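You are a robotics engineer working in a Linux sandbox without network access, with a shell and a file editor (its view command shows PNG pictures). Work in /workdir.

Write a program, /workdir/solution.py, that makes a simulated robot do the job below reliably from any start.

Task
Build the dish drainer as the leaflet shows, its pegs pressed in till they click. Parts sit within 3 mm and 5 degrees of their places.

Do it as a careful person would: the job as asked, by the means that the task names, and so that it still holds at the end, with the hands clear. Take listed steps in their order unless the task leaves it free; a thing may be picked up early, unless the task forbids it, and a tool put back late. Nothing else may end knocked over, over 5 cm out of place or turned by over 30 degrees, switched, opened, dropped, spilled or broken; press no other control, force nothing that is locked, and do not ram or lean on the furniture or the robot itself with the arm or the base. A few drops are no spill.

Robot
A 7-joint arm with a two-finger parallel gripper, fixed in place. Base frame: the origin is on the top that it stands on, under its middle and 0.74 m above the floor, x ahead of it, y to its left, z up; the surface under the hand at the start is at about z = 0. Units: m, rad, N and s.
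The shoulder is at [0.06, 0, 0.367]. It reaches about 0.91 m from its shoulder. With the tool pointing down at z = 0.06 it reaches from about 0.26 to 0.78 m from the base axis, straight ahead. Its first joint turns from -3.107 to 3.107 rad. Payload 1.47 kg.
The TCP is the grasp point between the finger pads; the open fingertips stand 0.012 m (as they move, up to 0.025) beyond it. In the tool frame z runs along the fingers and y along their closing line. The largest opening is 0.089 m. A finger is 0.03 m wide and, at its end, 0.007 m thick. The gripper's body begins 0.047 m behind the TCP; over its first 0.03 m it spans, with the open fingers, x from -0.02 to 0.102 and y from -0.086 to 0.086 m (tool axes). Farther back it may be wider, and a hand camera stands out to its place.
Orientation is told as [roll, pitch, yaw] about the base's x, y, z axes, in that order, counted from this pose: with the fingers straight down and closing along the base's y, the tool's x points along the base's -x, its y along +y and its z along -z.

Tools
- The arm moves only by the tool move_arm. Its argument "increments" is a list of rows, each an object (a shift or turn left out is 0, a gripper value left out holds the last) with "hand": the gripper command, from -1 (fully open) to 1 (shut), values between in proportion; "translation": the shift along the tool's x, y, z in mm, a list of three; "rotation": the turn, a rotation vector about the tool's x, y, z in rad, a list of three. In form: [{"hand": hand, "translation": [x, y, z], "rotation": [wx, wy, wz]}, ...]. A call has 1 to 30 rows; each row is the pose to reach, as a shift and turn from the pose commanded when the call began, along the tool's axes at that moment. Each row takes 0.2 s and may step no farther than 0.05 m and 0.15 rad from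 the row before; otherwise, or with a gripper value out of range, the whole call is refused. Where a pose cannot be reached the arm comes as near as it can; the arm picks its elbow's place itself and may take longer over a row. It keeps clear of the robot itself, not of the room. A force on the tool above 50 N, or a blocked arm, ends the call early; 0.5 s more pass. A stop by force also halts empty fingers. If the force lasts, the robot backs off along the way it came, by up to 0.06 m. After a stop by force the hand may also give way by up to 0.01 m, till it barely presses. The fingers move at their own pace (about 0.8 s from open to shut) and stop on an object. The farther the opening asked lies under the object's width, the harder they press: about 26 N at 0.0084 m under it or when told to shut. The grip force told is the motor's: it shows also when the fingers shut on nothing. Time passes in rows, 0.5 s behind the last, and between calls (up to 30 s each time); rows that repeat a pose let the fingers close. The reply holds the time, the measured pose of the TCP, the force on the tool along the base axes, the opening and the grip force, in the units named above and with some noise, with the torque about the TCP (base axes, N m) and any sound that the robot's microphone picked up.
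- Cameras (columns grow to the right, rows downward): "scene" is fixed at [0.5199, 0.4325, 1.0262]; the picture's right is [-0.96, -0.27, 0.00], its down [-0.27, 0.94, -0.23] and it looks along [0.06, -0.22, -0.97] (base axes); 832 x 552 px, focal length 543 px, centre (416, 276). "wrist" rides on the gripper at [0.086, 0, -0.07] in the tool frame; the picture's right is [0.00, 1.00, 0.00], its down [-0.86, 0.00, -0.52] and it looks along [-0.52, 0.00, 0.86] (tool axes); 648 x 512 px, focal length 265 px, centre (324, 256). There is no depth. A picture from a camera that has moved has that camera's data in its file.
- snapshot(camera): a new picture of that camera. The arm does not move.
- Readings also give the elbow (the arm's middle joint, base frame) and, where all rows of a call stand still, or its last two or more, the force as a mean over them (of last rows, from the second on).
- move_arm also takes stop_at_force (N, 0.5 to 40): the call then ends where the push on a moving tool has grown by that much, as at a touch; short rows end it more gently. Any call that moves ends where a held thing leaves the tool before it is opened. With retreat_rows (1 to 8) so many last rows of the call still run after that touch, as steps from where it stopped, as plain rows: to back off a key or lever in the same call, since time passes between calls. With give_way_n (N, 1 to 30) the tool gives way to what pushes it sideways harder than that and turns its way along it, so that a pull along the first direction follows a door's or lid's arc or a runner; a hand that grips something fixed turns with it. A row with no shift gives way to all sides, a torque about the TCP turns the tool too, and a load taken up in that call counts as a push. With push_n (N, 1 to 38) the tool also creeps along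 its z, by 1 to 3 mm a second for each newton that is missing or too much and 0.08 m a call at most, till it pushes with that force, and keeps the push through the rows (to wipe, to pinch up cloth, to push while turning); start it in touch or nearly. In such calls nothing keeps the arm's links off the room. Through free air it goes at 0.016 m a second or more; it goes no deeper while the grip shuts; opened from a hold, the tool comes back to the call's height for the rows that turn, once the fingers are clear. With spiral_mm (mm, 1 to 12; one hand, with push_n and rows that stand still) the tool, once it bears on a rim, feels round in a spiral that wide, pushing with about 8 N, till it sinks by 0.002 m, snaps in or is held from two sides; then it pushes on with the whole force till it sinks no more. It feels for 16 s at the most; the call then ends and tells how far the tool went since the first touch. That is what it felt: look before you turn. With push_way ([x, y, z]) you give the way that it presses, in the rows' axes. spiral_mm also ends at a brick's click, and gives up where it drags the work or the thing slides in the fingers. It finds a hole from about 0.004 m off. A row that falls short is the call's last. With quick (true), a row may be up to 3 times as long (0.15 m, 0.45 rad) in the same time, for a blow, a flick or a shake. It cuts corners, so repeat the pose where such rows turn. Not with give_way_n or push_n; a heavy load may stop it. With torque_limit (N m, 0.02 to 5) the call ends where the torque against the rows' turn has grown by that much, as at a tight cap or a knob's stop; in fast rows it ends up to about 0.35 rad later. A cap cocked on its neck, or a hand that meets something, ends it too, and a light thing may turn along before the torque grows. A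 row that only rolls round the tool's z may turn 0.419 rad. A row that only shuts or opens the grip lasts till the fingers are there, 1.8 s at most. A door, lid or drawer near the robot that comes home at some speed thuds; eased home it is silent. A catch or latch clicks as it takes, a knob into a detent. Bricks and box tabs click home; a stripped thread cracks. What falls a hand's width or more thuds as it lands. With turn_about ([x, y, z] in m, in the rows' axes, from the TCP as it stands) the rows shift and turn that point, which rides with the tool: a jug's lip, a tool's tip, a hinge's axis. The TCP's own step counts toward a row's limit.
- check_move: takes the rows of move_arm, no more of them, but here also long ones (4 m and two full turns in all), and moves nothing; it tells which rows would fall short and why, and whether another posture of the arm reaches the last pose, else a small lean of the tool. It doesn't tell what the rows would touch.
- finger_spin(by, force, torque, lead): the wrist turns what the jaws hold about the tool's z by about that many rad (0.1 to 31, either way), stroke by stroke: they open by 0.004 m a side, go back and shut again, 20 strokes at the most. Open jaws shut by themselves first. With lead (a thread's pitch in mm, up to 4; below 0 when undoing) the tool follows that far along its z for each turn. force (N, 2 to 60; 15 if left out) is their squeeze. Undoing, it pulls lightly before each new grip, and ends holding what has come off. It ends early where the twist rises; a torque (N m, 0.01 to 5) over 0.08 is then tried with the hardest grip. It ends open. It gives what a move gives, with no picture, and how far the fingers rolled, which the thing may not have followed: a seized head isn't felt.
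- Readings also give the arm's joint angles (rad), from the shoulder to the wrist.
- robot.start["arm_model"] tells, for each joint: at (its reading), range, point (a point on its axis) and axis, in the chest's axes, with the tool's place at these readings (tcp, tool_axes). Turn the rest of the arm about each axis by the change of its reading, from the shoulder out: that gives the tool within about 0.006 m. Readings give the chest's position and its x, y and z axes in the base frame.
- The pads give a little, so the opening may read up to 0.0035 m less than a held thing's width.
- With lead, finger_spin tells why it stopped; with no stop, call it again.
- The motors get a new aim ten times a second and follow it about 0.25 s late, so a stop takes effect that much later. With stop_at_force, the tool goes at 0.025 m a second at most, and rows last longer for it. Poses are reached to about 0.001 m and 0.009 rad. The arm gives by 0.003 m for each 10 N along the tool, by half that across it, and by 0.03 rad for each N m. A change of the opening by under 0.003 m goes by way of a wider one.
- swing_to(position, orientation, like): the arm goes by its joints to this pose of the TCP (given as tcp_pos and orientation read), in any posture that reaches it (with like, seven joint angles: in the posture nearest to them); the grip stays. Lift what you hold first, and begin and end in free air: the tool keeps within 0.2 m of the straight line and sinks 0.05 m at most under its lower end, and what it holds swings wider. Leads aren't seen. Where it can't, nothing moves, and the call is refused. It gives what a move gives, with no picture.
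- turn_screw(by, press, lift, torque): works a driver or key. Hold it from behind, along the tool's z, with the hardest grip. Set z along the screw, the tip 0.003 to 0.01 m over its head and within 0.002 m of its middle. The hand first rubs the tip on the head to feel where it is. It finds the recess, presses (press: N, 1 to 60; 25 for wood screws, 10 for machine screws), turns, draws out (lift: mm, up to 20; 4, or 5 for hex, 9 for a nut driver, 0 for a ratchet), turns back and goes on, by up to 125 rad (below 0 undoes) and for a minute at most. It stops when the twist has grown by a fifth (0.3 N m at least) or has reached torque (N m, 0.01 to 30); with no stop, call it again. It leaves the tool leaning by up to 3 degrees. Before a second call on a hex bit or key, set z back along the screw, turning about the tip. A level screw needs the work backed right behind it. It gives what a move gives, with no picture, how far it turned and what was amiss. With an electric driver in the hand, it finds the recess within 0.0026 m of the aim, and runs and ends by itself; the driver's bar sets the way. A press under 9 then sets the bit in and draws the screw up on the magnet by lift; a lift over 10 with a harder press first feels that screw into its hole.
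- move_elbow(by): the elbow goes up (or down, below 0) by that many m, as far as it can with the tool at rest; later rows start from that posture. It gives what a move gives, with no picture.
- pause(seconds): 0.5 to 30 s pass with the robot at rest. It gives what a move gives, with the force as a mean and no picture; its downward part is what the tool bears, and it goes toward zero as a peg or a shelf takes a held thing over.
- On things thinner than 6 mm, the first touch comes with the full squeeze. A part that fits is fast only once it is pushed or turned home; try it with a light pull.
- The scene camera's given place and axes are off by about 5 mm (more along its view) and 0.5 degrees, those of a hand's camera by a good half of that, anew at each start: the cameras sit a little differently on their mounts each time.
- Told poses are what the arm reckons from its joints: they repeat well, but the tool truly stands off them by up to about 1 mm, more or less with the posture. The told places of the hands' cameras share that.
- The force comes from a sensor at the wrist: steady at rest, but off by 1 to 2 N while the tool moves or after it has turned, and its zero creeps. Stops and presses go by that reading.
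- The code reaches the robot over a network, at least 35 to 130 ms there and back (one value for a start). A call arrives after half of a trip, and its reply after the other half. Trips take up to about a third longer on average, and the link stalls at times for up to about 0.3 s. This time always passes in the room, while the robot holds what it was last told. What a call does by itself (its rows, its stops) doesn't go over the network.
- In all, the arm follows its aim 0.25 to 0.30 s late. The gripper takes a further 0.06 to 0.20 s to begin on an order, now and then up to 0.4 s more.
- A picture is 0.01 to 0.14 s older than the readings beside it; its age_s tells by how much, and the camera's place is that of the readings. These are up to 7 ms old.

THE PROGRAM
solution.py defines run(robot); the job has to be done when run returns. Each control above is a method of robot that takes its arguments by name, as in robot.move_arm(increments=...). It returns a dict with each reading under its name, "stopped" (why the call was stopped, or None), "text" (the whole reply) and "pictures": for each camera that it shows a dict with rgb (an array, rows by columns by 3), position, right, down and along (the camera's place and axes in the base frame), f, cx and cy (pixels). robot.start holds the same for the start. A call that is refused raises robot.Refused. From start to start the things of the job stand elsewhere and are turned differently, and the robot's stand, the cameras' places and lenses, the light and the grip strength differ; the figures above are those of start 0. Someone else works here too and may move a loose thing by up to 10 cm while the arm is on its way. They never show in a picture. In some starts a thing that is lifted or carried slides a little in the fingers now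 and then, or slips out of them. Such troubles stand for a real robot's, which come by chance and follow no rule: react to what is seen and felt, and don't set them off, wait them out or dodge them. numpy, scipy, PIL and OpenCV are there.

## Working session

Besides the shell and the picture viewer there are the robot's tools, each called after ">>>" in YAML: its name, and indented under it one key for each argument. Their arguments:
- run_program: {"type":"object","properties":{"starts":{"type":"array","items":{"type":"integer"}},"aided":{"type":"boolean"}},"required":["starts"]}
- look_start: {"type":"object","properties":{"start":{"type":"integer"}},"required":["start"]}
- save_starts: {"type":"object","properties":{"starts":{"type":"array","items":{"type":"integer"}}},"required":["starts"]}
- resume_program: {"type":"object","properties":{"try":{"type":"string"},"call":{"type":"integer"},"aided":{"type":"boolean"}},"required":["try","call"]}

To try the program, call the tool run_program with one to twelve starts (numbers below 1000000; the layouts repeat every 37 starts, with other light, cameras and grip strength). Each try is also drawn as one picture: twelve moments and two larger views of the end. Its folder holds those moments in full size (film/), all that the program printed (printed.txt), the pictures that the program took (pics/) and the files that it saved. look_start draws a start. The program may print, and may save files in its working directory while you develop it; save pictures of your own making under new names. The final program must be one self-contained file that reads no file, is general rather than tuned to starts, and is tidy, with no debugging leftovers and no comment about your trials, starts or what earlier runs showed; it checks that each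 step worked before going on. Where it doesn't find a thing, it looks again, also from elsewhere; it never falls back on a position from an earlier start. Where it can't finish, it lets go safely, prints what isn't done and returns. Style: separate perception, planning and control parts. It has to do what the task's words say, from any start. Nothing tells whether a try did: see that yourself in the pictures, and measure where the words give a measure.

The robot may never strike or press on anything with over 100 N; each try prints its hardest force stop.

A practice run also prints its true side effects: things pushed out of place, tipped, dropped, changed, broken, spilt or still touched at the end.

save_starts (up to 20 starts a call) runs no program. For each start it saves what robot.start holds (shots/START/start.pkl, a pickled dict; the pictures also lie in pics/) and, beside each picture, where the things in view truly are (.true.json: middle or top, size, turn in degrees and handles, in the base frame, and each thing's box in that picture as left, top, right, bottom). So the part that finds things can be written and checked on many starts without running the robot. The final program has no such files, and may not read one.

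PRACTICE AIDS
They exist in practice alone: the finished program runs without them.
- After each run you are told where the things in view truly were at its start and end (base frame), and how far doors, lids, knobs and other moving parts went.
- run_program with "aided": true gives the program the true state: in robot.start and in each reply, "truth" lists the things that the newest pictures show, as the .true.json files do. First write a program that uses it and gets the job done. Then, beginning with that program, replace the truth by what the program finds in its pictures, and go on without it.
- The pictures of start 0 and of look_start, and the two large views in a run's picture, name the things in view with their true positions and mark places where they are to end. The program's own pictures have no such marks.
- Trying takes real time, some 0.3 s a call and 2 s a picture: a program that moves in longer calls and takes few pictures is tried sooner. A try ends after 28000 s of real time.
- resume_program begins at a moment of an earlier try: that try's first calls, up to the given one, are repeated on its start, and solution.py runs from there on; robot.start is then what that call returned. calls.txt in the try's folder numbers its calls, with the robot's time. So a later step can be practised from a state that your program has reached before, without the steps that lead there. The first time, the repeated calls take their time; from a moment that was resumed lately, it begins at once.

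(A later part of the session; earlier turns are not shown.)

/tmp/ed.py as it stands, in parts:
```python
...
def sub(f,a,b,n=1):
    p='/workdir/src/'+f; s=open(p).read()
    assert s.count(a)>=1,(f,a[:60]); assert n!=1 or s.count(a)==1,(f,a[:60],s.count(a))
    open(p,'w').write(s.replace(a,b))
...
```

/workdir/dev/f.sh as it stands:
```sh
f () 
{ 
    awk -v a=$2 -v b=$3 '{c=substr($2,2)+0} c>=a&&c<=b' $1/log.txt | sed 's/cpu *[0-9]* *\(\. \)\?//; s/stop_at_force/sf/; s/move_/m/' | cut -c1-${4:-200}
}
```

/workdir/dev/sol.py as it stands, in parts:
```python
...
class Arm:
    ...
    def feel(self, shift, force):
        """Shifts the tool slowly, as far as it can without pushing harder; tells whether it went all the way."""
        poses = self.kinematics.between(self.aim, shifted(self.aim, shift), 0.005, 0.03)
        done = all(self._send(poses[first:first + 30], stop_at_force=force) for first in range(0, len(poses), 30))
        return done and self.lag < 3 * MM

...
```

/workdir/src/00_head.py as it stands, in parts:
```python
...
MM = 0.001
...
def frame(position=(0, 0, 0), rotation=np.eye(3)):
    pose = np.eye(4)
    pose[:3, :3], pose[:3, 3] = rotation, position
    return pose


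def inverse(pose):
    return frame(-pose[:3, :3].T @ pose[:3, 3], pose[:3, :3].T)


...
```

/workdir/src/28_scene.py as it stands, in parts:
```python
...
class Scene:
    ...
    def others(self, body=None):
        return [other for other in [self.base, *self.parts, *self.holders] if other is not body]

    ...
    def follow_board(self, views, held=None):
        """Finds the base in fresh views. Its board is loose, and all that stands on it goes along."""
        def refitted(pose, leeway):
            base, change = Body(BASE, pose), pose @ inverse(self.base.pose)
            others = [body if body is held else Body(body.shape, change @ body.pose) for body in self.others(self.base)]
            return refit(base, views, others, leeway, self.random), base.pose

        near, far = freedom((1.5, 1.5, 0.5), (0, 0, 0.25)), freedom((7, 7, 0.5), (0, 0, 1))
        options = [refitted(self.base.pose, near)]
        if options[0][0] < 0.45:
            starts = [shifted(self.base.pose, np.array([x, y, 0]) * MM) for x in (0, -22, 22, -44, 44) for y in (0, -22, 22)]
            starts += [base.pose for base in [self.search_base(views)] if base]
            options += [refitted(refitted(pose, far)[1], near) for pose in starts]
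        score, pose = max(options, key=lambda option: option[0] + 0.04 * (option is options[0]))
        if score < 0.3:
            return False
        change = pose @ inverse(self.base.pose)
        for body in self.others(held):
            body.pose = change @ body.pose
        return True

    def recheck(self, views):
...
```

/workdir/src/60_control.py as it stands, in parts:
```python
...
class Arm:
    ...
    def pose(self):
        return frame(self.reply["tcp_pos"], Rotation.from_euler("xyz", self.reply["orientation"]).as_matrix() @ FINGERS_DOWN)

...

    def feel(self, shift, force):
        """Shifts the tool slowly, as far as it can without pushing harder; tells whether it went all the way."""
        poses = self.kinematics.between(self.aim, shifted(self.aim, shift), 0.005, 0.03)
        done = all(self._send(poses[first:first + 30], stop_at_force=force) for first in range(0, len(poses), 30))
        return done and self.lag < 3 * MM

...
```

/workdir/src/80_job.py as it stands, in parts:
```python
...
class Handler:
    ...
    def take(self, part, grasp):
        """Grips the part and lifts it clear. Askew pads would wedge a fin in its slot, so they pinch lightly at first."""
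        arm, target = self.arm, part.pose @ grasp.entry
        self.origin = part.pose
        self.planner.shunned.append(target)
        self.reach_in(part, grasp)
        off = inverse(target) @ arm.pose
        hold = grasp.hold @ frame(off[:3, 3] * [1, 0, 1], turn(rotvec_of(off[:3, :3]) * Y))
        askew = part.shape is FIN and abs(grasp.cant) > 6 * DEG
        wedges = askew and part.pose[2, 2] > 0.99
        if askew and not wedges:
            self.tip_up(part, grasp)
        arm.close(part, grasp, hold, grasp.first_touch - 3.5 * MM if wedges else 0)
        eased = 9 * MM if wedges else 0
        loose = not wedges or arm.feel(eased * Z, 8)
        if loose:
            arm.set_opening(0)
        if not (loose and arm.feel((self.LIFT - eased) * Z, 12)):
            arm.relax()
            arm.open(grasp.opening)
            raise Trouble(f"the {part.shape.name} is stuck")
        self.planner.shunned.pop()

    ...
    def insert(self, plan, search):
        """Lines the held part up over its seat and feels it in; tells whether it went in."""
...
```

```bash
cd /workdir && cat > /tmp/e1.py <<'E'
import sys; sys.path.insert(0,'/tmp')
from ed import *
sub('28_scene.py','''        change = pose @ inverse(self.base.pose)
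        for body in self.others(held):
            body.pose = change @ body.pose
        return True
''','''        change = pose @ inverse(self.base.pose)
        for body in self.others(held):
            body.pose = squared_up(change @ body.pose)
        return True
''')
sub('00_head.py','''def inverse(pose):''','''def squared_up(pose):
    """The pose with the rounding errors taken out of its rotation."""
    return frame(pose[:3, 3], Rotation.from_matrix(pose[:3, :3]).as_matrix())


def inverse(pose):''')
sub('60_control.py','''    def feel(self, shift, force):''','''    def feel(self, shift, force, slack=3 * MM):''')
sub('60_control.py','''return done and self.lag < 3 * MM''','''return done and self.lag < slack''')
sub('80_job.py','''arm.feel(eased * Z, 8)''','''arm.feel(eased * Z, 8, slack=eased)''')
E
python3 /tmp/e1.py; cat /tmp/ed.py; cd runs; . ../dev/f.sh; f 013_start48 100 103 170;  f 013_start48 126 137 230; f 013_start48 159 165 230;  f 013_start48 186 196 230; f 013_start48 218 228 230; f 013_start48 250 270 230
```

```text
import sys
def sub(f,a,b,n=1):
    p='/workdir/src/'+f; s=open(p).read()
    assert s.count(a)>=1,(f,a[:60]); assert n!=1 or s.count(a)==1,(f,a[:60],s.count(a))
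    open(p,'w').write(s.replace(a,b))
def between(f,a,b,new):
    p='/workdir/src/'+f; s=open(p).read(); i=s.index(a); j=s.index(b,i)
    open(p,'w').write(s[:i]+new+s[j:])
158.2 c100 m 1  [0.8001, 0.0441, 0.0877] F [-2.2, -0.1, 0.3] w 0.0083 5.5 q3 0.023 lag [-0.7, 0.2, -0.4]
159.1 c101 m 2 {'sf': 8} [0.7999, 0.0438, 0.0975] F [-1.7, -0.4, -0.7] w 0.0083 5.1 q3 0.023 lag [-0.9, -0.1, 0.4]
160.5 c102 m 4 {'sf': 12} [0.801, 0.0441, 0.1109] F [-0.6, -0.5, 2.7] w 0.0059 27.2 q3 0.024 stopped in row 4: the held thing left the tool
160.5 c102 PRINT Looking again: the fin slipped out of the fingers.
161.7 c103 m 1  [0.8, 0.044, 0.1077] F [0.0, -0.1, -0.1] w 0.0182 0.1 q3 0.024 lag [-1.0, -0.1, -3.2]
191.8 c126 swing 0  [0.5505, 0.0291, 0.2019] F [-0.3, 0.1, 0.0] w 0.0888 0.0 q3 -0.016 lag [0.2, -0.9, 0.1]
191.8 c127 REFIT e27 refitted base 0.65 d [-0.9, 0.4, 0.3] [0.0, 0.0, -0.1] err [-0.6, 0.4, -2.0] tilt 0.0/0
191.8 c127 FOUND e28 {}
191.8 c127 peg 0.78 [314.0, 182.0, 53.0] err [-0.1, 0.3, -1.2] tilt 0.3/0
191.8 c127 peg 0.83 [256.0, 182.0, 53.0] err [-0.2, 0.5, -0.9] tilt 0.4/0
191.8 c127 peg 0.77 [198.0, 182.0, 53.0] err [-0.1, 0.3, -0.8] tilt 0.1/0
191.8 c127 peg 0.72 [372.0, 182.0, 53.0] err [-0.0, 0.3, -1.2] tilt 0.1/0
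191.8 c127 peg 0.74 [430.0, 183.0, 53.0] err [-0.4, 0.5, -1.2] tilt 0.5/0
191.8 c127 pot 0.79 [198.0, 5.0, 56.0] err [-0.4, 0.4, -0.4] tilt 0.9/0
191.8 c127 fin 0.63 [502.0, -1.0, 65.0] err [0.2, 0.4, -0.8] tilt 0.2/0
191.8 c127 fin 0.81 [536.0, -1.0, 65.0] err [0.1, 0.0, -0.8] tilt 0.4/0
191.8 c127 fin 0.77 [836.0, 45.0, 47.0] err [-0.5, -0.0, -1.4] tilt 0.4/0
191.8 c127 fin 0.85 [870.0, 45.0, 46.0] err [-0.2, 0.3, -2.0] tilt 0.3/0
191.8 c127 rail 0.71 [570.0, -41.0, 36.0] err [-0.3, 0.6, -0.9] tilt 0.2/0
191.8 c127 rail 0.71 [570.0, 39.0, 36.0] err [-0.2, 0.6, -0.9] tilt 0.1/0
191.8 c127 fin 0.80 [779.0, 45.0, 33.0] err [-0.2, 0.1, -1.5] tilt 90.1/90
191.8 c127 PLAN e29 fin [779.0, 45.0, 33.0] hold [0.0, 0.0, 79.0] depth 15 cant 62 open 52 pick (270, [-0.0, -28.0]) place (270, [0.0, 0.0]) 
206.3 c128 m 1  [0.5505, 0.0292, 0.202] F [-0.1, -0.1, -0.1] w 0.0521 0.1 q3 -0.016 lag [0.2, -0.8, 0.2]
208.7 c129 swing 0  [0.7331, 0.0443, 0.2021] F [0.1, 0.3, 0.2] w 0.0521 0.0 q3 -0.007 lag [0.7, -0.8, 0.3]
210.2 c130 m 4  [0.7327, 0.0447, 0.0782] F [0.1, 0.2, 0.5] w 0.0521 0.1 q3 -0.04 lag [0.3, -0.4, 0.5]
210.2 c131 REFIT e30 check_before_taking fin 0.82 d [0.7, 0.0, 0.4] [0.2, -0.3, -0.3] err [0.5, 0.1, -1.2] tilt 90.4/90
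211.5 c132 m 2  [0.7387, 0.0445, 0.0673] F [0.2, 0.1, 0.4] w 0.0521 0.1 q3 -0.03 lag [0.2, -0.3, 0.0]
213.1 c133 m 5 {'sf': 8} [0.7489, 0.0447, 0.0484] F [-0.4, -0.2, 0.1] w 0.0521 0.0 q3 -0.028 lag [0.5, -0.5, -0.3]
214.0 c134 m 2 {'sf': 6} [0.755, 0.0442, 0.0524] F [-0.2, 0.1, -0.4] w 0.0521 0.1 q3 -0.023 lag [0.5, -1.0, 0.3]
217.2 c135 m 13 {'sf': 6} [0.777, 0.0439, 0.1111] F [0.2, 0.0, 0.1] w 0.0521 0.1 q3 0.01 lag [0.3, -0.9, 0.3]
218.6 c136 m 1  [0.777, 0.0438, 0.111] F [0.3, 0.0, 0.2] w 0.0 23.0 q3 0.01 lag [0.3, -1.0, 0.2]
218.6 c136 PRINT Looking again: the fingers didn't close on the fin.
219.8 c137 m 1  [0.777, 0.0437, 0.111] F [0.2, 0.1, 0.2] w 0.0182 0.1 q3 0.01 lag [0.3, -1.1, 0.2]
247.7 c159 swing 0  [0.5492, 0.0297, 0.2019] F [-0.3, -0.2, -0.4] w 0.0888 0.1 q3 -0.016 lag [-0.2, -0.7, -0.1]
247.7 c160 REFIT e31 refitted base 0.66 d [-0.1, -0.1, -0.1] [0.0, 0.0, 0.1] err [-0.7, 0.3, -2.1] tilt 0.0/0
247.7 c160 FOUND e32 {}
247.7 c160 peg 0.78 [313.0, 182.0, 52.0] err [-0.5, 0.2, -1.6] tilt 0.4/0
247.7 c160 peg 0.81 [255.0, 182.0, 53.0] err [-0.8, 0.4, -1.3] tilt 0.8/0
247.7 c160 peg 0.78 [197.0, 182.0, 53.0] err [-0.8, 0.2, -1.0] tilt 0.8/0
247.7 c160 peg 0.72 [372.0, 182.0, 53.0] err [-0.4, 0.2, -1.5] tilt 0.3/0
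247.7 c160 peg 0.74 [429.0, 182.0, 52.0] err [-0.7, 0.4, -1.6] tilt 0.7/0
247.7 c160 pot 0.79 [197.0, 5.0, 55.0] err [-1.0, 0.1, -0.8] tilt 0.9/0
247.7 c160 fin 0.62 [502.0, -1.0, 65.0] err [-0.2, 0.2, -1.0] tilt 0.1/0
247.7 c160 fin 0.84 [536.0, -1.0, 65.0] err [-0.2, 0.1, -1.1] tilt 0.2/0
247.7 c160 fin 0.73 [836.0, 45.0, 47.0] err [-0.4, 0.2, -0.5] tilt 0.6/0
247.7 c160 fin 0.84 [870.0, 45.0, 47.0] err [-0.3, 0.3, -0.9] tilt 0.3/0
247.7 c160 rail 0.71 [570.0, -41.0, 36.0] err [-0.4, 0.5, -1.1] tilt 0.1/0
247.7 c160 rail 0.72 [570.0, 39.0, 36.0] err [-0.4, 0.7, -1.1] tilt 0.4/0
247.7 c160 fin 0.36 [780.0, 45.0, 35.0] err [-7.5, 0.1, 0.3] tilt 86.0/90
247.7 c160 PLAN e33 fin [780.0, 45.0, 35.0] hold [0.0, 0.0, 79.0] depth 15 cant 48 open 37 pick (271, [-0.0, -38.0]) place (270, [0.0, 0.0]) 
252.5 c161 m 1  [0.5492, 0.0298, 0.2023] F [-0.2, -0.3, -0.5] w 0.037 0.1 q3 -0.016 lag [-0.2, -0.6, 0.3]
254.8 c162 swing 0  [0.7215, 0.0451, 0.2024] F [0.1, -0.2, 0.2] w 0.037 0.0 q3 -0.122 lag [0.3, 0.4, 0.4]
256.4 c163 m 4  [0.7209, 0.0447, 0.0763] F [-0.1, 0.1, -0.1] w 0.037 0.0 q3 -0.211 lag [-0.3, 0.0, -0.5]
256.4 c164 REFIT e34 check_before_taking fin 0.82 d [7.9, 0.0, -0.9] [-0.8, -4.0, -1.2] err [0.5, 0.1, -0.6] tilt 89.9/90
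256.4 c164 PRINT Looking again: the fin is not where it was.
257.8 c165 m 1  [0.7208, 0.0445, 0.0764] F [0.0, 0.1, 0.2] w 0.0469 0.0 q3 -0.213 lag [-0.4, -0.2, -0.4]
286.3 c186 swing 0  [0.5494, 0.0304, 0.2024] F [-0.3, -0.2, -0.5] w 0.0888 0.1 q3 -0.044 lag [0.1, 0.1, 0.5]
286.3 c187 REFIT e35 refitted base 0.68 d [0.0, 0.1, -0.0] [0.0, 0.0, -0.0] err [-0.7, 0.4, -2.1] tilt 0.0/0
286.3 c187 FOUND e36 {}
286.3 c187 peg 0.79 [314.0, 182.0, 53.0] err [-0.2, 0.1, -1.2] tilt 0.3/0
286.3 c187 peg 0.81 [256.0, 182.0, 53.0] err [-0.3, 0.2, -0.9] tilt 0.5/0
286.3 c187 peg 0.77 [198.0, 182.0, 53.0] err [-0.1, 0.1, -0.8] tilt 0.1/0
286.3 c187 peg 0.72 [372.0, 182.0, 53.0] err [-0.3, 0.2, -1.3] tilt 0.3/0
286.3 c187 peg 0.74 [429.0, 182.0, 53.0] err [-0.6, 0.3, -1.4] tilt 0.7/0
286.3 c187 pot 0.79 [197.0, 5.0, 56.0] err [-0.7, 0.3, -0.5] tilt 0.9/0
286.3 c187 fin 0.62 [502.0, -1.0, 65.0] err [0.1, 0.2, -1.0] tilt 0.1/0
286.3 c187 fin 0.81 [536.0, -1.0, 65.0] err [-0.1, 0.0, -1.0] tilt 0.2/0
286.3 c187 fin 0.80 [836.0, 45.0, 46.0] err [-0.1, 0.4, -2.0] tilt 0.3/0
286.3 c187 fin 0.85 [870.0, 46.0, 46.0] err [0.2, 0.6, -2.5] tilt 0.3/0
286.3 c187 rail 0.72 [570.0, -41.0, 36.0] err [-0.4, 0.7, -1.0] tilt 0.2/0
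286.3 c187 rail 0.73 [570.0, 39.0, 36.0] err [-0.3, 0.7, -1.1] tilt 0.3/0
286.3 c187 fin 0.77 [787.0, 45.0, 34.0] err [-0.2, 0.4, -1.4] tilt 90.9/90
286.3 c187 PLAN e37 fin [787.0, 45.0, 34.0] hold [0.0, 0.0, 79.0] depth 15 cant -62 open 52 pick (90, [0.0, -29.0]) place (90, [0.0, 0.0]) 
290.7 c188 m 1  [0.5494, 0.0304, 0.2023] F [-0.3, -0.1, -0.2] w 0.0521 0.0 q3 -0.044 lag [0.1, 0.1, 0.4]
293.3 c189 swing 0  [0.7398, 0.0457, 0.2015] F [-0.4, 0.5, -0.8] w 0.0521 0.2 q3 -0.028 lag [0.1, 0.5, -0.4]
294.9 c190 m 4  [0.7403, 0.0453, 0.0775] F [-0.4, -0.2, -0.9] w 0.0521 0.0 q3 -0.052 lag [0.6, 0.1, 0.3]
294.9 c191 REFIT e38 check_before_taking fin 0.83 d [0.6, 0.4, 0.0] [-0.0, 0.4, 0.1] err [0.4, 0.7, -1.3] tilt 90.5/90
296.1 c192 m 2  [0.7467, 0.0458, 0.0671] F [-0.1, -0.2, -0.2] w 0.0521 0.0 q3 -0.047 lag [0.3, 0.2, 0.1]
297.6 c193 m 5 {'sf': 8} [0.7559, 0.0452, 0.0488] F [0.0, 0.2, -0.1] w 0.0521 0.1 q3 -0.045 lag [-0.2, -0.3, 0.3]
298.6 c194 m 2 {'sf': 6} [0.7625, 0.0459, 0.0513] F [0.2, -0.1, -0.1] w 0.0521 0.0 q3 -0.044 lag [0.2, 0.4, -0.5]
300.9 c195 m 13 {'sf': 6} [0.7708, 0.0458, 0.0794] F [-3.2, -0.3, 0.0] w 0.0525 1.8 q3 -0.042 stopped in row 8: FORCE lag [-1.7, 0.2, 0.6]
300.9 c195 PRINT Looking again: the fin can't be tipped up.
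302.1 c196 m 1  [0.7724, 0.0452, 0.0793] F [0.0, 0.1, -0.2] w 0.0624 0.0 q3 -0.044 lag [-0.1, -0.4, 0.5]
331.6 c218 swing 0  [0.5495, 0.03, 0.202] F [-0.1, 0.1, 0.4] w 0.0884 0.0 q3 -0.01 lag [0.2, -0.4, 0.1]
331.6 c219 REFIT e39 refitted base 0.64 d [-0.0, 0.2, -0.1] [0.0, 0.0, -0.0] err [-0.7, 0.6, -2.2] tilt 0.0/0
331.6 c219 FOUND e40 {}
331.6 c219 peg 0.75 [313.0, 182.0, 53.0] err [-0.6, 0.3, -1.4] tilt 0.4/0
331.6 c219 peg 0.80 [255.0, 183.0, 53.0] err [-0.6, 0.6, -0.8] tilt 0.6/0
331.6 c219 peg 0.79 [198.0, 182.0, 53.0] err [-0.3, 0.3, -0.8] tilt 0.0/0
331.6 c219 peg 0.69 [372.0, 182.0, 52.0] err [-0.5, 0.3, -1.6] tilt 0.3/0
331.6 c219 peg 0.71 [429.0, 183.0, 52.0] err [-0.5, 0.6, -1.8] tilt 0.5/0
331.6 c219 pot 0.77 [197.0, 6.0, 56.0] err [-0.7, 0.5, -0.2] tilt 0.8/0
331.6 c219 fin 0.63 [502.0, -0.0, 64.0] err [-0.9, 0.7, -1.9] tilt 0.2/0
331.6 c219 fin 0.75 [536.0, -1.0, 64.0] err [-0.2, 0.1, -1.7] tilt 0.4/0
331.6 c219 fin 0.43 [837.0, 45.0, 44.0] err [-1.3, 0.4, -4.4] tilt 0.1/4
331.6 c219 fin 0.86 [870.0, 45.0, 46.0] err [0.1, 0.3, -1.6] tilt 0.2/0
331.6 c219 rail 0.68 [570.0, -41.0, 36.0] err [-0.3, 0.7, -1.1] tilt 0.2/0
331.6 c219 rail 0.70 [570.0, 39.0, 36.0] err [-0.4, 0.9, -1.2] tilt 0.3/0
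331.6 c219 fin 0.65 [794.0, 46.0, 32.0] err [-1.0, -0.1, -3.3] tilt 94.2/90
331.6 c219 PLAN e41 fin [794.0, 46.0, 32.0] hold [0.0, 0.0, 79.0] depth 15 cant 62 open 52 pick (270, [-0.0, -32.0]) place (270, [0.0, 0.0]) 
335.8 c220 m 1  [0.5495, 0.0303, 0.202] F [0.3, -0.2, 0.6] w 0.0515 0.0 q3 -0.01 lag [0.2, -0.1, 0.1]
338.1 c221 swing 0  [0.7451, 0.0456, 0.2018] F [0.2, -0.3, 0.7] w 0.0515 0.1 q3 -0.028 lag [0.5, -0.5, -0.1]
339.6 c222 m 4  [0.7445, 0.0466, 0.0723] F [0.1, -0.1, 0.9] w 0.0515 0.1 q3 -0.08 lag [-0.1, 0.5, -0.2]
339.6 c223 REFIT e42 check_before_taking fin 0.80 d [1.2, -0.9, 1.6] [0.5, 3.2, 0.2] err [0.2, -1.0, -1.7] tilt 91.0/90
340.9 c224 m 2  [0.7535, 0.0446, 0.0668] F [0.3, 0.2, 1.4] w 0.0515 0.0 q3 -0.028 lag [-0.4, -0.4, 0.6]
342.6 c225 m 5 {'sf': 8} [0.7648, 0.045, 0.0477] F [0.2, -0.2, -0.2] w 0.0515 0.0 q3 -0.024 lag [0.2, -0.4, 0.4]
343.6 c226 m 2 {'sf': 6} [0.7715, 0.0455, 0.0511] F [-0.2, -0.1, -0.5] w 0.0515 0.0 q3 -0.017 lag [0.8, 0.1, 0.4]
345.3 c227 m 13 {'sf': 6} [0.7738, 0.0452, 0.0654] F [-3.5, 0.0, 0.3] w 0.0525 1.9 q3 -0.003 stopped in row 6: FORCE lag [-1.8, -0.1, 0.7]
345.3 c227 PRINT Looking again: the fin can't be tipped up.
346.5 c228 m 1  [0.7762, 0.0454, 0.0657] F [0.0, 0.2, -0.2] w 0.0624 0.1 q3 -0.009 lag [0.6, 0.1, 1.0]
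376.0 c250 REFIT e43 refitted base 0.66 d [-0.0, -0.3, 0.1] [0.0, 0.0, 0.0] err [-0.7, 0.2, -2.2] tilt 0.0/0
376.0 c250 FOUND e44 {}
376.0 c250 peg 0.77 [314.0, 182.0, 53.0] err [-0.4, 0.4, -1.3] tilt 0.6/0
376.0 c250 peg 0.80 [255.0, 182.0, 53.0] err [-0.6, 0.3, -1.0] tilt 0.8/0
376.0 c250 peg 0.77 [198.0, 182.0, 53.0] err [-0.2, -0.1, -1.0] tilt 0.1/0
376.0 c250 peg 0.71 [372.0, 183.0, 53.0] err [-0.5, 0.6, -1.5] tilt 0.7/0
376.0 c250 peg 0.71 [429.0, 182.0, 52.0] err [-0.6, 0.3, -1.5] tilt 0.7/0
376.0 c250 pot 0.79 [197.0, 5.0, 55.0] err [-0.7, 0.0, -0.6] tilt 0.7/0
376.0 c250 fin 0.62 [502.0, -1.0, 64.0] err [-1.1, 0.1, -1.6] tilt 0.2/0
376.0 c250 fin 0.79 [536.0, -1.0, 65.0] err [-1.2, 0.0, -1.5] tilt 0.3/0
376.0 c250 fin 0.50 [836.0, 45.0, 43.0] err [-2.0, 0.2, -4.7] tilt 0.1/4
376.0 c250 fin 0.85 [870.0, 45.0, 46.0] err [-0.2, 0.4, -1.9] tilt 0.1/0
376.0 c250 rail 0.71 [570.0, -41.0, 36.0] err [-0.3, 0.5, -1.3] tilt 0.2/0
376.0 c250 rail 0.72 [570.0, 39.0, 36.0] err [-0.3, 0.7, -1.3] tilt 0.4/0
376.0 c250 fin 0.76 [794.0, 46.0, 34.0] err [-0.8, -0.3, -1.3] tilt 90.4/90
376.0 c250 PLAN e45 fin [794.0, 46.0, 34.0] hold [0.0, 0.0, 79.0] depth 15 cant 54 open 42 pick (270, [0.0, -36.0]) place (270, [0.0, 0.0]) 
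381.0 c251 m 1  [0.5493, 0.0307, 0.2015] F [-0.2, -0.2, 0.0] w 0.0419 0.0 q3 -0.014 lag [-0.0, 0.1, -0.3]
383.4 c252 swing 0  [0.7383, 0.0456, 0.2013] F [-0.4, -0.2, 0.3] w 0.0419 0.1 q3 -0.08 lag [-0.1, 0.0, -0.5]
384.9 c253 m 4  [0.738, 0.045, 0.0733] F [0.0, -0.1, 0.1] w 0.0419 0.0 q3 -0.12 lag [-0.4, -0.6, -0.5]
384.9 c254 REFIT e46 check_before_taking fin 0.83 d [0.9, -0.2, 0.2] [-0.0, 0.1, 0.0] err [0.1, -0.4, -1.2] tilt 90.4/90
386.1 c255 m 2  [0.7465, 0.0455, 0.0644] F [0.0, 0.0, 0.5] w 0.0419 0.0 q3 -0.115 lag [0.0, 0.1, -0.0]
387.7 c256 m 5 {'sf': 8} [0.7585, 0.0451, 0.0475] F [0.0, 0.2, -0.2] w 0.0419 0.1 q3 -0.108 lag [-0.4, -0.3, 0.0]
388.7 c257 m 2 {'sf': 6} [0.7645, 0.045, 0.0516] F [-0.2, 0.0, 0.2] w 0.0419 0.1 q3 -0.101 lag [0.0, -0.4, -0.0]
391.7 c258 m 12 {'sf': 6} [0.7822, 0.0458, 0.1038] F [0.0, -0.1, -0.4] w 0.0422 0.4 q3 -0.073 lag [0.1, 0.4, -0.5]
393.1 c259 m 1  [0.7811, 0.0461, 0.103] F [-2.5, -0.1, -0.2] w 0.0063 27.0 q3 -0.07 lag [-1.0, 0.7, -1.3]
394.8 c260 m 6 {'sf': 12} [0.7817, 0.0452, 0.1313] F [-0.7, 0.3, -0.8] w 0.0063 27.0 q3 -0.059 lag [-0.4, -0.2, -1.0]
397.9 c261 m 12  [0.5686, -0.0014, 0.1462] F [0.4, -0.3, -0.8] w 0.0059 27.4 q3 0.093 lag [-0.7, -0.2, -0.2]
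397.9 c262 HELD e47 fin 0.60 d [-0.4, -0.4, -2.5] err [0.3, 0.8, 1.0] tilt 0.8/1
397.9 c262 REFIT e48 refitted base 0.63 d [0.6, -0.2, 0.2] [0.0, 0.0, 0.0] err [-0.1, 0.1, -1.9] tilt 0.0/0
399.0 c263 m 1  [0.5697, -0.0004, 0.1461] F [0.0, -0.2, -0.7] w 0.0059 27.0 q3 0.094 lag [0.2, 0.6, -0.1]
401.2 c264 m 7 {'sf': 8} [0.5696, -0.0012, 0.1181] F [0.1, 0.2, 0.2] w 0.0059 27.4 q3 0.087 stopped in row 7: FORCE lag [0.1, -0.2, 0.0]
402.0 c265 m 1 {'sf': 13} [0.57, -0.001, 0.1181] F [-1.8, 0.0, 6.1] w 0.0059 26.7 q3 0.087 lag [0.5, 0.0, 2.9]
402.0 c265 INSERT True fin [0.5, 0.1, 1.9] 
402.8 c266 m 1  [0.5698, -0.0011, 0.1188] F [-0.1, 0.0, -0.3] w 0.0059 27.7 q3 0.089 lag [-0.2, -0.1, 0.2]
403.9 c267 m 1  [0.5698, -0.001, 0.1189] F [0.0, -0.1, 0.0] w 0.0182 0.1 q3 0.089 lag [-0.2, 0.0, 0.3]
405.1 c268 m 3  [0.5691, -0.001, 0.1517] F [0.2, 0.0, -0.3] w 0.0182 0.0 q3 0.099 lag [-0.4, 0.1, 0.1]
406.0 c269 m 1  [0.5693, -0.0015, 0.1665] F [-0.1, 0.3, -0.1] w 0.0182 0.1 q3 0.103 lag [-0.2, -0.4, -0.1]
407.0 c270 swing 0  [0.6198, -0.0015, 0.1664] F [-0.1, -0.1, -0.1] w 0.0182 0.2 q3 0.016 lag [0.3, -0.2, -0.2]
```

```bash
cd /workdir/runs; . ../dev/f.sh; g(){ f "$@" | grep -v -E "^\S+ c[0-9]+ (peg|pot|rail) 0"; }; g 013_start42 258 263 170;  g 013_start42 285 298 210; g 013_start42 338 344 210; g 013_start42 364 374 210;  g 013_start42 396 408 210; echo; g 013_start37 232 249 200
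```

```text
379.7 c258 m 2  [0.8243, 0.0462, 0.1205] F [0.3, 0.2, 0.2] w 0.0213 0.0 q3 0.007 lag [-0.5, 0.1, -0.7]
381.5 c259 m 6 {'sf': 8} [0.8312, 0.046, 0.0955] F [-0.1, 0.0, 0.1] w 0.0213 0.0 q3 0.009 lag [-0.1, 0.3, 0.0]
382.8 c260 m 1  [0.8309, 0.046, 0.0955] F [-0.7, 0.1, 0.1] w 0.0084 4.5 q3 0.009 lag [-0.4, 0.3, 0.0]
383.8 c261 m 2 {'sf': 8} [0.8308, 0.0455, 0.1042] F [-0.8, -0.1, -0.3] w 0.0084 4.6 q3 0.009 lag [-0.5, -0.2, -0.3]
385.1 c262 m 4 {'sf': 12} [0.8323, 0.0456, 0.1181] F [-0.6, -0.1, 2.7] w 0.0061 27.2 q3 0.01 stopped in row 4: the held thing left the tool
385.1 c262 PRINT Looking again: the fin slipped out of the fingers.
386.1 c263 m 1  [0.8315, 0.0453, 0.1155] F [-0.1, 0.0, -0.2] w 0.0181 0.1 q3 0.01 lag [-0.8, -0.3, -2.6]
416.4 c285 swing 0  [0.55, 0.0308, 0.2019] F [-0.2, 0.2, -0.3] w 0.0887 0.1 q3 -0.028 lag [0.3, -0.0, 0.0]
416.4 c286 REFIT e51 refitted base 0.66 d [-0.0, -0.0, 0.1] [0.0, 0.0, 0.0] err [-0.3, 0.8, -2.1] tilt 0.0/0
416.4 c286 FOUND e52 {}
416.4 c286 fin 0.67 [502.0, -0.0, 65.0] err [0.2, 0.5, -0.9] tilt 0.1/0
416.4 c286 fin 0.84 [536.0, -0.0, 65.0] err [0.3, 0.6, -0.8] tilt 0.2/0
416.4 c286 fin 0.74 [570.0, -1.0, 65.0] err [0.1, 1.0, -1.0] tilt 0.2/0
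416.4 c286 fin 0.81 [870.0, 46.0, 47.0] err [-0.2, 0.9, -1.3] tilt 0.2/0
416.4 c286 fin 0.89 [816.0, 44.0, 34.0] err [-0.5, 1.0, -1.3] tilt 90.7/90
416.4 c286 PLAN e53 fin [816.0, 44.0, 34.0] hold [0.0, 0.0, 79.0] depth 15 cant 42 open 33 pick (270, [0.0, -49.0]) place (270, [0.0, 0.0]) 
428.1 c287 m 1  [0.55, 0.0308, 0.2018] F [-0.3, 0.3, 0.0] w 0.0333 0.0 q3 -0.028 lag [0.3, -0.0, -0.1]
430.7 c288 swing 0  [0.7491, 0.0437, 0.2023] F [0.1, -1.1, 0.9] w 0.0329 0.1 q3 -0.25 lag [-0.1, 0.1, 0.4]
432.1 c289 m 4  [0.7497, 0.044, 0.0669] F [-0.4, -0.9, 1.4] w 0.0329 0.1 q3 -0.197 lag [0.5, 0.4, 0.4]
432.1 c290 REFIT e54 check_before_taking fin 0.86 d [0.2, -0.8, -0.1] [0.1, 0.3, 0.0] err [-0.3, 0.2, -1.4] tilt 90.3/90
433.4 c291 m 2  [0.7585, 0.0426, 0.0587] F [-0.2, -0.9, 0.9] w 0.0329 0.1 q3 -0.188 lag [-0.1, -0.2, -0.1]
435.0 c292 m 5 {'sf': 8} [0.7743, 0.0434, 0.0448] F [-0.1, 0.0, 0.3] w 0.0329 0.0 q3 -0.183 lag [-0.0, 0.2, -0.2]
436.0 c293 m 2 {'sf': 6} [0.7791, 0.0439, 0.0504] F [0.1, -0.1, 0.0] w 0.0329 0.1 q3 -0.182 lag [0.1, 0.7, 0.2]
438.5 c294 m 9 {'sf': 6} [0.7892, 0.0424, 0.092] F [0.1, -0.1, -0.2] w 0.0333 0.2 q3 -0.175 lag [-0.2, -0.5, 0.2]
439.9 c295 m 1  [0.7896, 0.0433, 0.0918] F [0.2, 0.1, -0.1] w 0.0061 27.2 q3 -0.176 lag [0.2, 0.4, 0.0]
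441.7 c296 m 6 {'sf': 12} [0.789, 0.0429, 0.1194] F [-0.2, 0.1, -0.4] w 0.0061 27.2 q3 -0.173 lag [-0.4, -0.0, -0.4]
444.8 c297 m 12  [0.6037, 0.0003, 0.1464] F [0.4, 1.9, -1.6] w 0.0061 27.1 q3 0.161 lag [-0.0, -0.1, 0.2]
444.8 c298 HELD e55 fin 0.62 d [0.0, 0.1, -9.0] err [-0.2, -0.2, -1.0] tilt 0.5/1
444.8 c298 REFIT e56 refitted base 0.58 d [0.1, -0.3, -0.2] [0.0, 0.0, 0.0] err [-0.2, 0.5, -2.3] tilt 0.0/0
495.5 c338 swing 0  [0.5498, 0.0312, 0.2022] F [-0.4, 0.5, -0.4] w 0.0887 0.0 q3 -0.028 lag [-0.1, 0.7, 0.4]
495.5 c339 REFIT e61 refitted base 0.69 d [-0.2, 0.2, 0.2] [0.0, 0.0, -0.0] err [-0.4, 0.8, -2.1] tilt 0.0/0
495.5 c339 FOUND e62 {}
495.5 c339 fin 0.67 [502.0, -0.0, 65.0] err [0.1, 0.5, -1.1] tilt 0.1/0
495.5 c339 fin 0.85 [536.0, -0.0, 65.0] err [0.2, 0.7, -1.0] tilt 0.3/0
495.5 c339 fin 0.68 [570.0, -1.0, 65.0] err [0.0, 1.1, -1.1] tilt 0.2/0
495.5 c339 fin 0.42 [874.0, 46.0, 59.0] err [4.3, 3.0, 10.5] tilt 18.7/0
495.5 c339 fin 0.72 [604.0, -0.0, 65.0] err [0.1, 0.6, -1.2] tilt 0.3/0
495.5 c339 PLAN e63 fin [874.0, 46.0, 59.0] hold [0.0, 0.0, 64.0] depth 30 cant 4 open 19 pick (90, [-1.0, -23.0]) place (90, [0.0, 0.0]) 
500.6 c340 m 1  [0.5498, 0.0312, 0.2021] F [-0.4, 0.4, -0.5] w 0.0188 0.1 q3 -0.028 lag [-0.1, 0.7, 0.3]
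503.2 c341 swing 0  [0.8447, 0.0471, 0.2022] F [0.3, 1.3, -0.9] w 0.0188 0.0 q3 -0.031 lag [0.3, -0.1, 0.4]
504.3 c342 m 2  [0.8447, 0.0475, 0.1347] F [0.2, 0.5, -0.3] w 0.0188 0.0 q3 -0.038 lag [0.3, 0.3, 0.5]
504.3 c343 REFIT e64 check_before_taking fin 0.31 d [5.7, -2.5, -0.3] [-0.7, -2.7, -0.1] err [10.0, 0.6, 10.2] tilt 21.4/0
504.3 c343 PRINT Looking again: the fin is not where it was.
505.6 c344 m 1  [0.8438, 0.0472, 0.1338] F [0.1, 1.0, -0.5] w 0.0289 0.0 q3 -0.037 lag [-0.6, 0.0, -0.4]
530.0 c364 m 1  [0.5501, 0.0809, 0.2022] F [0.0, 0.0, -0.1] w 0.0887 0.0 q3 0.061 lag [0.5, 0.1, 0.3]
533.1 c365 swing 0  [0.5499, 0.0306, 0.2023] F [-0.9, -0.5, 0.3] w 0.0887 0.1 q3 -0.038 lag [0.3, -0.2, 0.4]
533.1 c366 REFIT e65 refitted base 0.68 d [0.0, 0.0, -0.0] [0.0, 0.0, -0.0] err [-0.4, 0.8, -2.1] tilt 0.0/0
533.1 c366 FOUND e66 {}
533.1 c366 fin 0.69 [502.0, -1.0, 65.0] err [0.3, 0.5, -0.8] tilt 0.1/0
533.1 c366 fin 0.80 [536.0, -0.0, 65.0] err [0.4, 0.7, -0.8] tilt 0.2/0
533.1 c366 fin 0.66 [570.0, -1.0, 65.0] err [0.1, 1.1, -1.0] tilt 0.2/0
533.1 c366 fin 0.38 [884.0, 43.0, 49.0] err [14.4, 0.3, 1.2] tilt 21.8/0
533.1 c366 fin 0.69 [604.0, -0.0, 65.0] err [0.2, 0.7, -1.1] tilt 0.4/0
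533.1 c366 PLAN e67 fin [884.0, 43.0, 49.0] hold [0.0, 0.0, 64.0] depth 30 cant -4 open 19 pick (270, [0.0, -26.0]) place (270, [0.0, 0.0]) 
537.9 c367 m 1  [0.5498, 0.0305, 0.2021] F [-0.6, -0.6, 0.3] w 0.0188 0.2 q3 -0.038 lag [0.2, -0.3, 0.2]
540.4 c368 swing 0  [0.8507, 0.0432, 0.2018] F [-0.4, -1.1, 0.9] w 0.0188 0.2 q3 0.01 lag [0.2, 0.1, -0.1]
541.6 c369 m 2  [0.8507, 0.0433, 0.1224] F [-0.6, -1.1, -0.1] w 0.0188 0.0 q3 0.012 lag [0.2, 0.2, -0.8]
541.6 c370 REFIT e68 check_before_taking fin 0.47 d [3.8, 1.7, -0.1] [-1.6, -4.4, 0.2] err [18.2, 2.1, 1.1] tilt 26.2/0
542.9 c371 m 2  [0.8549, 0.0472, 0.111] F [-0.3, -1.4, 1.1] w 0.0188 0.1 q3 -0.042 lag [0.1, 0.5, 1.2]
543.7 c372 m 1  [0.855, 0.0469, 0.1099] F [-0.3, -1.4, 0.5] w 0.0188 0.1 q3 -0.042 lag [0.2, 0.2, 0.1]
545.9 c373 m 8 {'sf': 8} [0.8675, 0.0462, 0.0883] F [-3.5, 0.0, 1.5] w 0.0192 1.0 q3 -0.031 stopped in row 8: FORCE lag [0.2, 0.2, 0.1]
545.9 c373 PRINT Looking again: the fingers were held up on their way to the fin.
547.1 c374 m 1  [0.8673, 0.0462, 0.0881] F [0.2, 0.0, -0.1] w 0.0293 0.0 q3 -0.031 lag [0.0, 0.2, -0.1]
576.5 c396 REFIT e69 refitted base 0.69 d [0.2, 0.1, -0.1] [0.0, 0.0, -0.0] err [-0.2, 0.9, -2.1] tilt 0.0/0
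576.5 c396 FOUND e70 {}
576.5 c396 fin 0.69 [502.0, -0.0, 65.0] err [0.3, 0.7, -1.2] tilt 0.2/0
576.5 c396 fin 0.83 [536.0, -0.0, 65.0] err [0.4, 0.8, -1.0] tilt 0.3/0
576.5 c396 fin 0.69 [570.0, -1.0, 65.0] err [0.3, 1.2, -1.0] tilt 0.2/0
576.5 c396 fin 0.70 [604.0, -0.0, 65.0] err [0.4, 0.7, -1.2] tilt 0.3/0
576.5 c396 fin 0.80 [869.0, 44.0, 47.0] err [-0.5, 1.4, -1.1] tilt 0.2/0
576.5 c396 PLAN e71 fin [869.0, 44.0, 47.0] hold [0.0, 0.0, 79.0] depth 15 cant 23 open 24 pick (90, [0.0, -23.0]) place (90, [0.0, 0.0]) 
585.4 c397 m 1  [0.5495, 0.0313, 0.2019] F [-0.5, 0.7, -0.7] w 0.0232 0.0 q3 -0.042 lag [-0.1, 0.5, -0.0]
588.0 c398 swing 0  [0.85, 0.0449, 0.202] F [0.2, 1.0, -0.7] w 0.0232 0.0 q3 -0.023 lag [0.5, 0.6, 0.1]
589.1 c399 m 2  [0.8504, 0.0447, 0.1239] F [0.3, 1.5, -0.4] w 0.0232 0.0 q3 -0.03 lag [0.9, 0.4, 0.3]
589.1 c400 REFIT e72 check_before_taking fin 0.69 d [0.2, 0.2, -0.1] [-0.0, 0.3, -0.1] err [-0.4, 1.6, -1.2] tilt 0.0/0
590.5 c401 m 2  [0.855, 0.0449, 0.1134] F [0.3, 0.9, -0.3] w 0.0232 0.0 q3 -0.03 lag [0.2, 0.3, 0.9]
592.2 c402 m 5 {'sf': 8} [0.8629, 0.044, 0.0931] F [0.1, 0.3, 0.1] w 0.0232 0.1 q3 -0.03 lag [0.2, -0.2, 0.8]
593.6 c403 m 1  [0.8621, 0.0441, 0.092] F [-2.4, -0.3, -0.3] w 0.0116 11.6 q3 -0.03 lag [-0.6, -0.1, -0.3]
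594.6 c404 m 2 {'sf': 8} [0.8613, 0.045, 0.0995] F [-2.7, 0.5, -1.3] w 0.0112 11.1 q3 -0.03 lag [-1.4, 0.8, -1.8]
596.1 c405 m 4 {'sf': 12} [0.8627, 0.045, 0.12] F [-0.2, 0.0, -0.7] w 0.0061 13.0 q3 -0.033 lag [-0.0, 0.8, -0.3]
599.2 c406 m 12  [0.6379, 0.0, 0.1471] F [-0.2, -0.4, -0.2] w 0.0061 12.4 q3 -0.012 lag [0.1, 0.5, 1.0]
599.2 c407 HELD e73 fin 0.64 d [0.0, -0.0, 0.5] err [0.1, 1.6, 0.2] tilt 0.5/0
599.2 c407 REFIT e74 refitted base 0.46 d [-0.0, -0.1, 0.6] [0.0, 0.0, -0.1] err [-0.2, 0.8, -1.5] tilt 0.0/0
600.4 c408 m 1  [0.6377, -0.0009, 0.1476] F [0.0, -0.2, -0.9] w 0.0061 12.9 q3 -0.01 lag [-0.3, 0.0, 0.5]

360.7 c232 m 2  [0.3726, 0.2817, 0.1423] F [0.0, -0.1, 0.2] w 0.032 0.1 q3 0.061 lag [0.1, -0.2, -0.2]
363.4 c233 m 10 {'sf': 8} [0.3724, 0.2826, 0.093] F [-0.1, 0.0, 0.2] w 0.032 0.1 q3 0.016 lag [0.1, 0.3, 0.2]
364.9 c234 m 1  [0.3724, 0.2825, 0.0928] F [0.1, 0.0, 0.1] w 0.0157 27.6 q3 0.016 lag [0.1, 0.2, 0.0]
366.7 c235 m 6 {'sf': 12} [0.3721, 0.2822, 0.1209] F [0.0, 0.3, -0.3] w 0.0157 28.1 q3 0.021 lag [-0.2, -0.1, 0.1]
369.9 c236 m 12  [0.5886, 0.2036, 0.1411] F [-0.4, 0.1, -0.1] w 0.0157 27.9 q3 -0.126 lag [-0.2, -0.4, -0.1]
369.9 c237 HELD e63 peg 0.69 d [-0.5, -0.5, -1.3] err [-0.1, -1.0, -2.6] tilt 0.9/0
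369.9 c237 REFIT e64 refitted base 0.55 d [0.0, 0.1, 0.1] [0.0, 0.0, -0.1] err [0.5, -0.2, -1.8] tilt 0.0/0
371.3 c238 m 1  [0.5891, 0.2045, 0.1412] F [-0.2, 0.1, 0.1] w 0.0157 27.7 q3 -0.122 lag [-0.7, 0.0, 0.1]
372.1 c239 m 1  [0.5906, 0.204, 0.141] F [-0.1, 0.0, 0.0] w 0.0157 27.5 q3 -0.122 lag [0.1, -0.5, -0.1]
374.1 c240 m 7 {'sf': 8} [0.5916, 0.204, 0.1216] F [-0.1, 0.1, -0.1] w 0.0157 27.5 q3 -0.113 stopped in row 7: FORCE lag [1.1, -0.5, 0.0]
375.4 c241 m 3 {'sf': 13} [0.5917, 0.2049, 0.1126] F [-0.4, -0.2, 5.9] w 0.0157 27.7 q3 -0.11 lag [1.2, 0.4, 4.0]
376.4 c242 m 2 {'sf': 20} [0.5934, 0.2054, 0.1075] F [-0.4, -0.2, 10.8] w 0.0157 27.5 q3 -0.108 heard: snap lag [2.9, 0.9, 8.0]
376.4 c242 INSERT True peg [4.2, 1.2, -2.1] clicked
378.1 c243 m 1  [0.5931, 0.2051, 0.1076] F [-1.0, -0.9, -3.9] w 0.0157 28.1 q3 -0.108 lag [-0.3, -0.3, -0.4]
380.8 c244 m 1  [0.5922, 0.2044, 0.1065] F [-0.2, -0.2, 0.0] w 0.028 0.1 q3 -0.108 lag [-1.2, -1.0, -1.5]
382.5 c245 m 5  [0.593, 0.2053, 0.1703] F [0.0, -0.1, -0.1] w 0.028 0.1 q3 -0.119 lag [-0.2, 0.2, 0.3]
383.5 c246 m 1  [0.593, 0.2053, 0.1847] F [-0.1, 0.0, 0.0] w 0.028 0.0 q3 -0.12 lag [-0.2, 0.2, -0.3]
384.5 c247 swing 0  [0.5802, 0.2532, 0.1848] F [-0.1, 0.2, -0.1] w 0.028 0.0 q3 0.002 lag [0.1, -0.2, -0.2]
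384.5 c248 REFIT e65 refitted base 0.57 d [0.1, 0.2, -0.0] [0.0, 0.0, 0.1] err [0.6, -0.0, -1.8] tilt 0.0/0
384.5 c248 REFIT e66 check_seated peg 0.64 d [1.2, -0.5, -3.3] [-0.8, 1.9, 0.0] err [-0.3, -1.4, -4.4] tilt 2.1/3
384.5 c248 PRINT Looking again: the peg doesn't look seated.
386.2 c249 m 1  [0.5802, 0.2532, 0.1848] F [0.1, 0.2, 0.3] w 0.0381 0.2 q3 0.002 lag [0.1, -0.2, -0.2]
```

```bash
cd /workdir/runs; grep -H -B1 -A2 "left the tool" 01*/log.txt | sed 's/cpu *[0-9]* *\(\. \)\?//; s/stop_at_force/sf/; s/move_/m/; s/.log.txt//' | cut -c1-190; grep -h -A12 "left the tool" 013_start48/calls.txt | head -30
```

```text
010_start22-194.5 c136 m 6 {'sf': 35} [0.8622, 0.1442, 0.1219] F [0.2, 0.5, -0.6] w 0.0059 25.9 q3 -0.042
010_start22:196.6 c137 m 13  [0.796, 0.1315, 0.1571] F [0.3, 0.4, 0.5] w 0.0 21.6 q3 0.002 stopped in row 7: the held thing left the tool
010_start22-196.6 c137 PRINT fins: it slipped out of the fingers
010_start22-197.8 c138 m 1  [0.7959, 0.1316, 0.1555] F [0.4, 0.1, 0.3] w 0.012 0.0 q3 0.002
--
010_start3-230.8 c152 m 1  [0.8585, 0.0438, 0.0942] F [-4.7, -0.3, 2.2] w 0.0112 28.1 q3 0.007
010_start3:233.0 c153 m 6 {'sf': 35} [0.8604, 0.044, 0.1215] F [-0.1, 0.0, 0.1] w 0.0 22.7 q3 0.009 stopped in row 6: the held thing left the tool
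010_start3-233.0 c153 PRINT fins: it slipped out of the fingers
010_start3-234.2 c154 m 1  [0.8603, 0.0441, 0.1222] F [0.0, 0.0, -0.1] w 0.012 0.1 q3 0.009
--
010_start6-1027.7 c488 m 6 {'sf': 35} [0.1793, 0.0531, 0.11] F [0.4, -0.3, -1.0] w 0.0575 25.6 q3 0.016
010_start6:1030.5 c489 m 13  [0.3666, 0.0409, 0.1453] F [0.4, -0.6, 0.1] w 0.0 20.2 q3 -0.086 stopped in row 11: the held thing left the tool
010_start6-1030.5 c489 PRINT pots: it slipped out of the fingers
010_start6-1031.8 c490 m 1  [0.3653, 0.0415, 0.1448] F [0.3, -0.1, -0.1] w 0.0119 0.1 q3 -0.084
--
010_start8-152.1 c100 m 6 {'sf': 35} [0.7992, 0.0947, 0.1164] F [0.1, 0.1, -0.2] w 0.0061 26.7 q3 0.021
010_start8:154.2 c101 m 13  [0.7364, 0.0819, 0.15] F [0.0, -0.9, 0.4] w 0.0 22.5 q3 0.037 stopped in row 7: the held thing left the tool
010_start8-154.2 c101 PRINT fins: it slipped out of the fingers
010_start8-155.2 c102 m 1  [0.7366, 0.0819, 0.1499] F [0.2, -0.1, 0.2] w 0.0122 0.1 q3 0.037
--
011_start42-202.1 c137 m 2 {'sf': 12} [0.8635, 0.0451, 0.1018] F [-0.4, -0.1, -0.3] w 0.0087 4.9 q3 0.0 lag [-0.3, -0.4, 0.0]
011_start42:203.9 c138 m 4 {'sf': 15} [0.8637, 0.046, 0.1211] F [0.0, 0.1, -0.6] w 0.0065 27.6 q3 0.002 stopped in row 4: the held thing left the tool
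011_start42-203.9 c138 PRINT Looking again: the fin slipped out of the fingers.
011_start42-204.9 c139 m 1  [0.8638, 0.046, 0.1211] F [-0.1, 0.1, -0.2] w 0.0181 0.0 q3 0.002 lag [0.1, 0.0, 0.0]
--
011_start48-150.3 c99 m 2 {'sf': 12} [0.7996, 0.0438, 0.0981] F [-1.5, 0.3, -1.0] w 0.0079 5.0 q3 0.044 lag [-0.1, -0.5, 0.7]
011_start48:151.6 c100 m 4 {'sf': 15} [0.8005, 0.0442, 0.1107] F [-0.6, 0.2, 2.7] w 0.0059 26.7 q3 0.045 stopped in row 4: the held thing left the tool
011_start48-151.6 c100 PRINT Looking again: the fin slipped out of the fingers.
011_start48-152.8 c101 m 1  [0.8008, 0.0441, 0.1088] F [-0.1, -0.1, 0.0] w 0.0182 0.2 q3 0.045 lag [0.3, -0.1, -1.9]
--
013_start42-383.8 c261 m 2 {'sf': 8} [0.8308, 0.0455, 0.1042] F [-0.8, -0.1, -0.3] w 0.0084 4.6 q3 0.009 lag [-0.5, -0.2, -0.3]
013_start42:385.1 c262 m 4 {'sf': 12} [0.8323, 0.0456, 0.1181] F [-0.6, -0.1, 2.7] w 0.0061 27.2 q3 0.01 stopped in row 4: the held thing left the tool
013_start42-385.1 c262 PRINT Looking again: the fin slipped out of the fingers.
013_start42-386.1 c263 m 1  [0.8315, 0.0453, 0.1155] F [-0.1, 0.0, -0.2] w 0.0181 0.1 q3 0.01 lag [-0.8, -0.3, -2.6]
--
013_start47-533.3 c363 PRINT Looking again: the base can't be made out.
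013_start47:542.4 c364 m 14  [0.6973, 0.0327, 0.1839] F [-0.3, 1.7, 1.8] w 0.0 22.9 q3 -0.042 heard: thud stopped in row 12: the held thing left the tool
013_start47-543.7 c365 m 1  [0.6944, 0.0335, 0.1787] F [0.2, 0.2, 0.1] w 0.018 0.1 q3 -0.04 lag [-2.9, 0.8, -5.2]
013_start47-546.3 c366 m 10 {'sf': 20} [0.6937, 0.0333, 0.2243] F [-0.1, 0.3, 0.3] w 0.018 0.0 q3 -0.045 lag [-2.3, 0.4, -4.6]
--
013_start48-159.1 c101 m 2 {'sf': 8} [0.7999, 0.0438, 0.0975] F [-1.7, -0.4, -0.7] w 0.0083 5.1 q3 0.023 lag [-0.9, -0.1, 0.4]
013_start48:160.5 c102 m 4 {'sf': 12} [0.801, 0.0441, 0.1109] F [-0.6, -0.5, 2.7] w 0.0059 27.2 q3 0.024 stopped in row 4: the held thing left the tool
013_start48-160.5 c102 PRINT Looking again: the fin slipped out of the fingers.
013_start48-161.7 c103 m 1  [0.8, 0.044, 0.1077] F [0.0, -0.1, -0.1] w 0.0182 0.1 q3 0.024 lag [-1.0, -0.1, -3.2]
```

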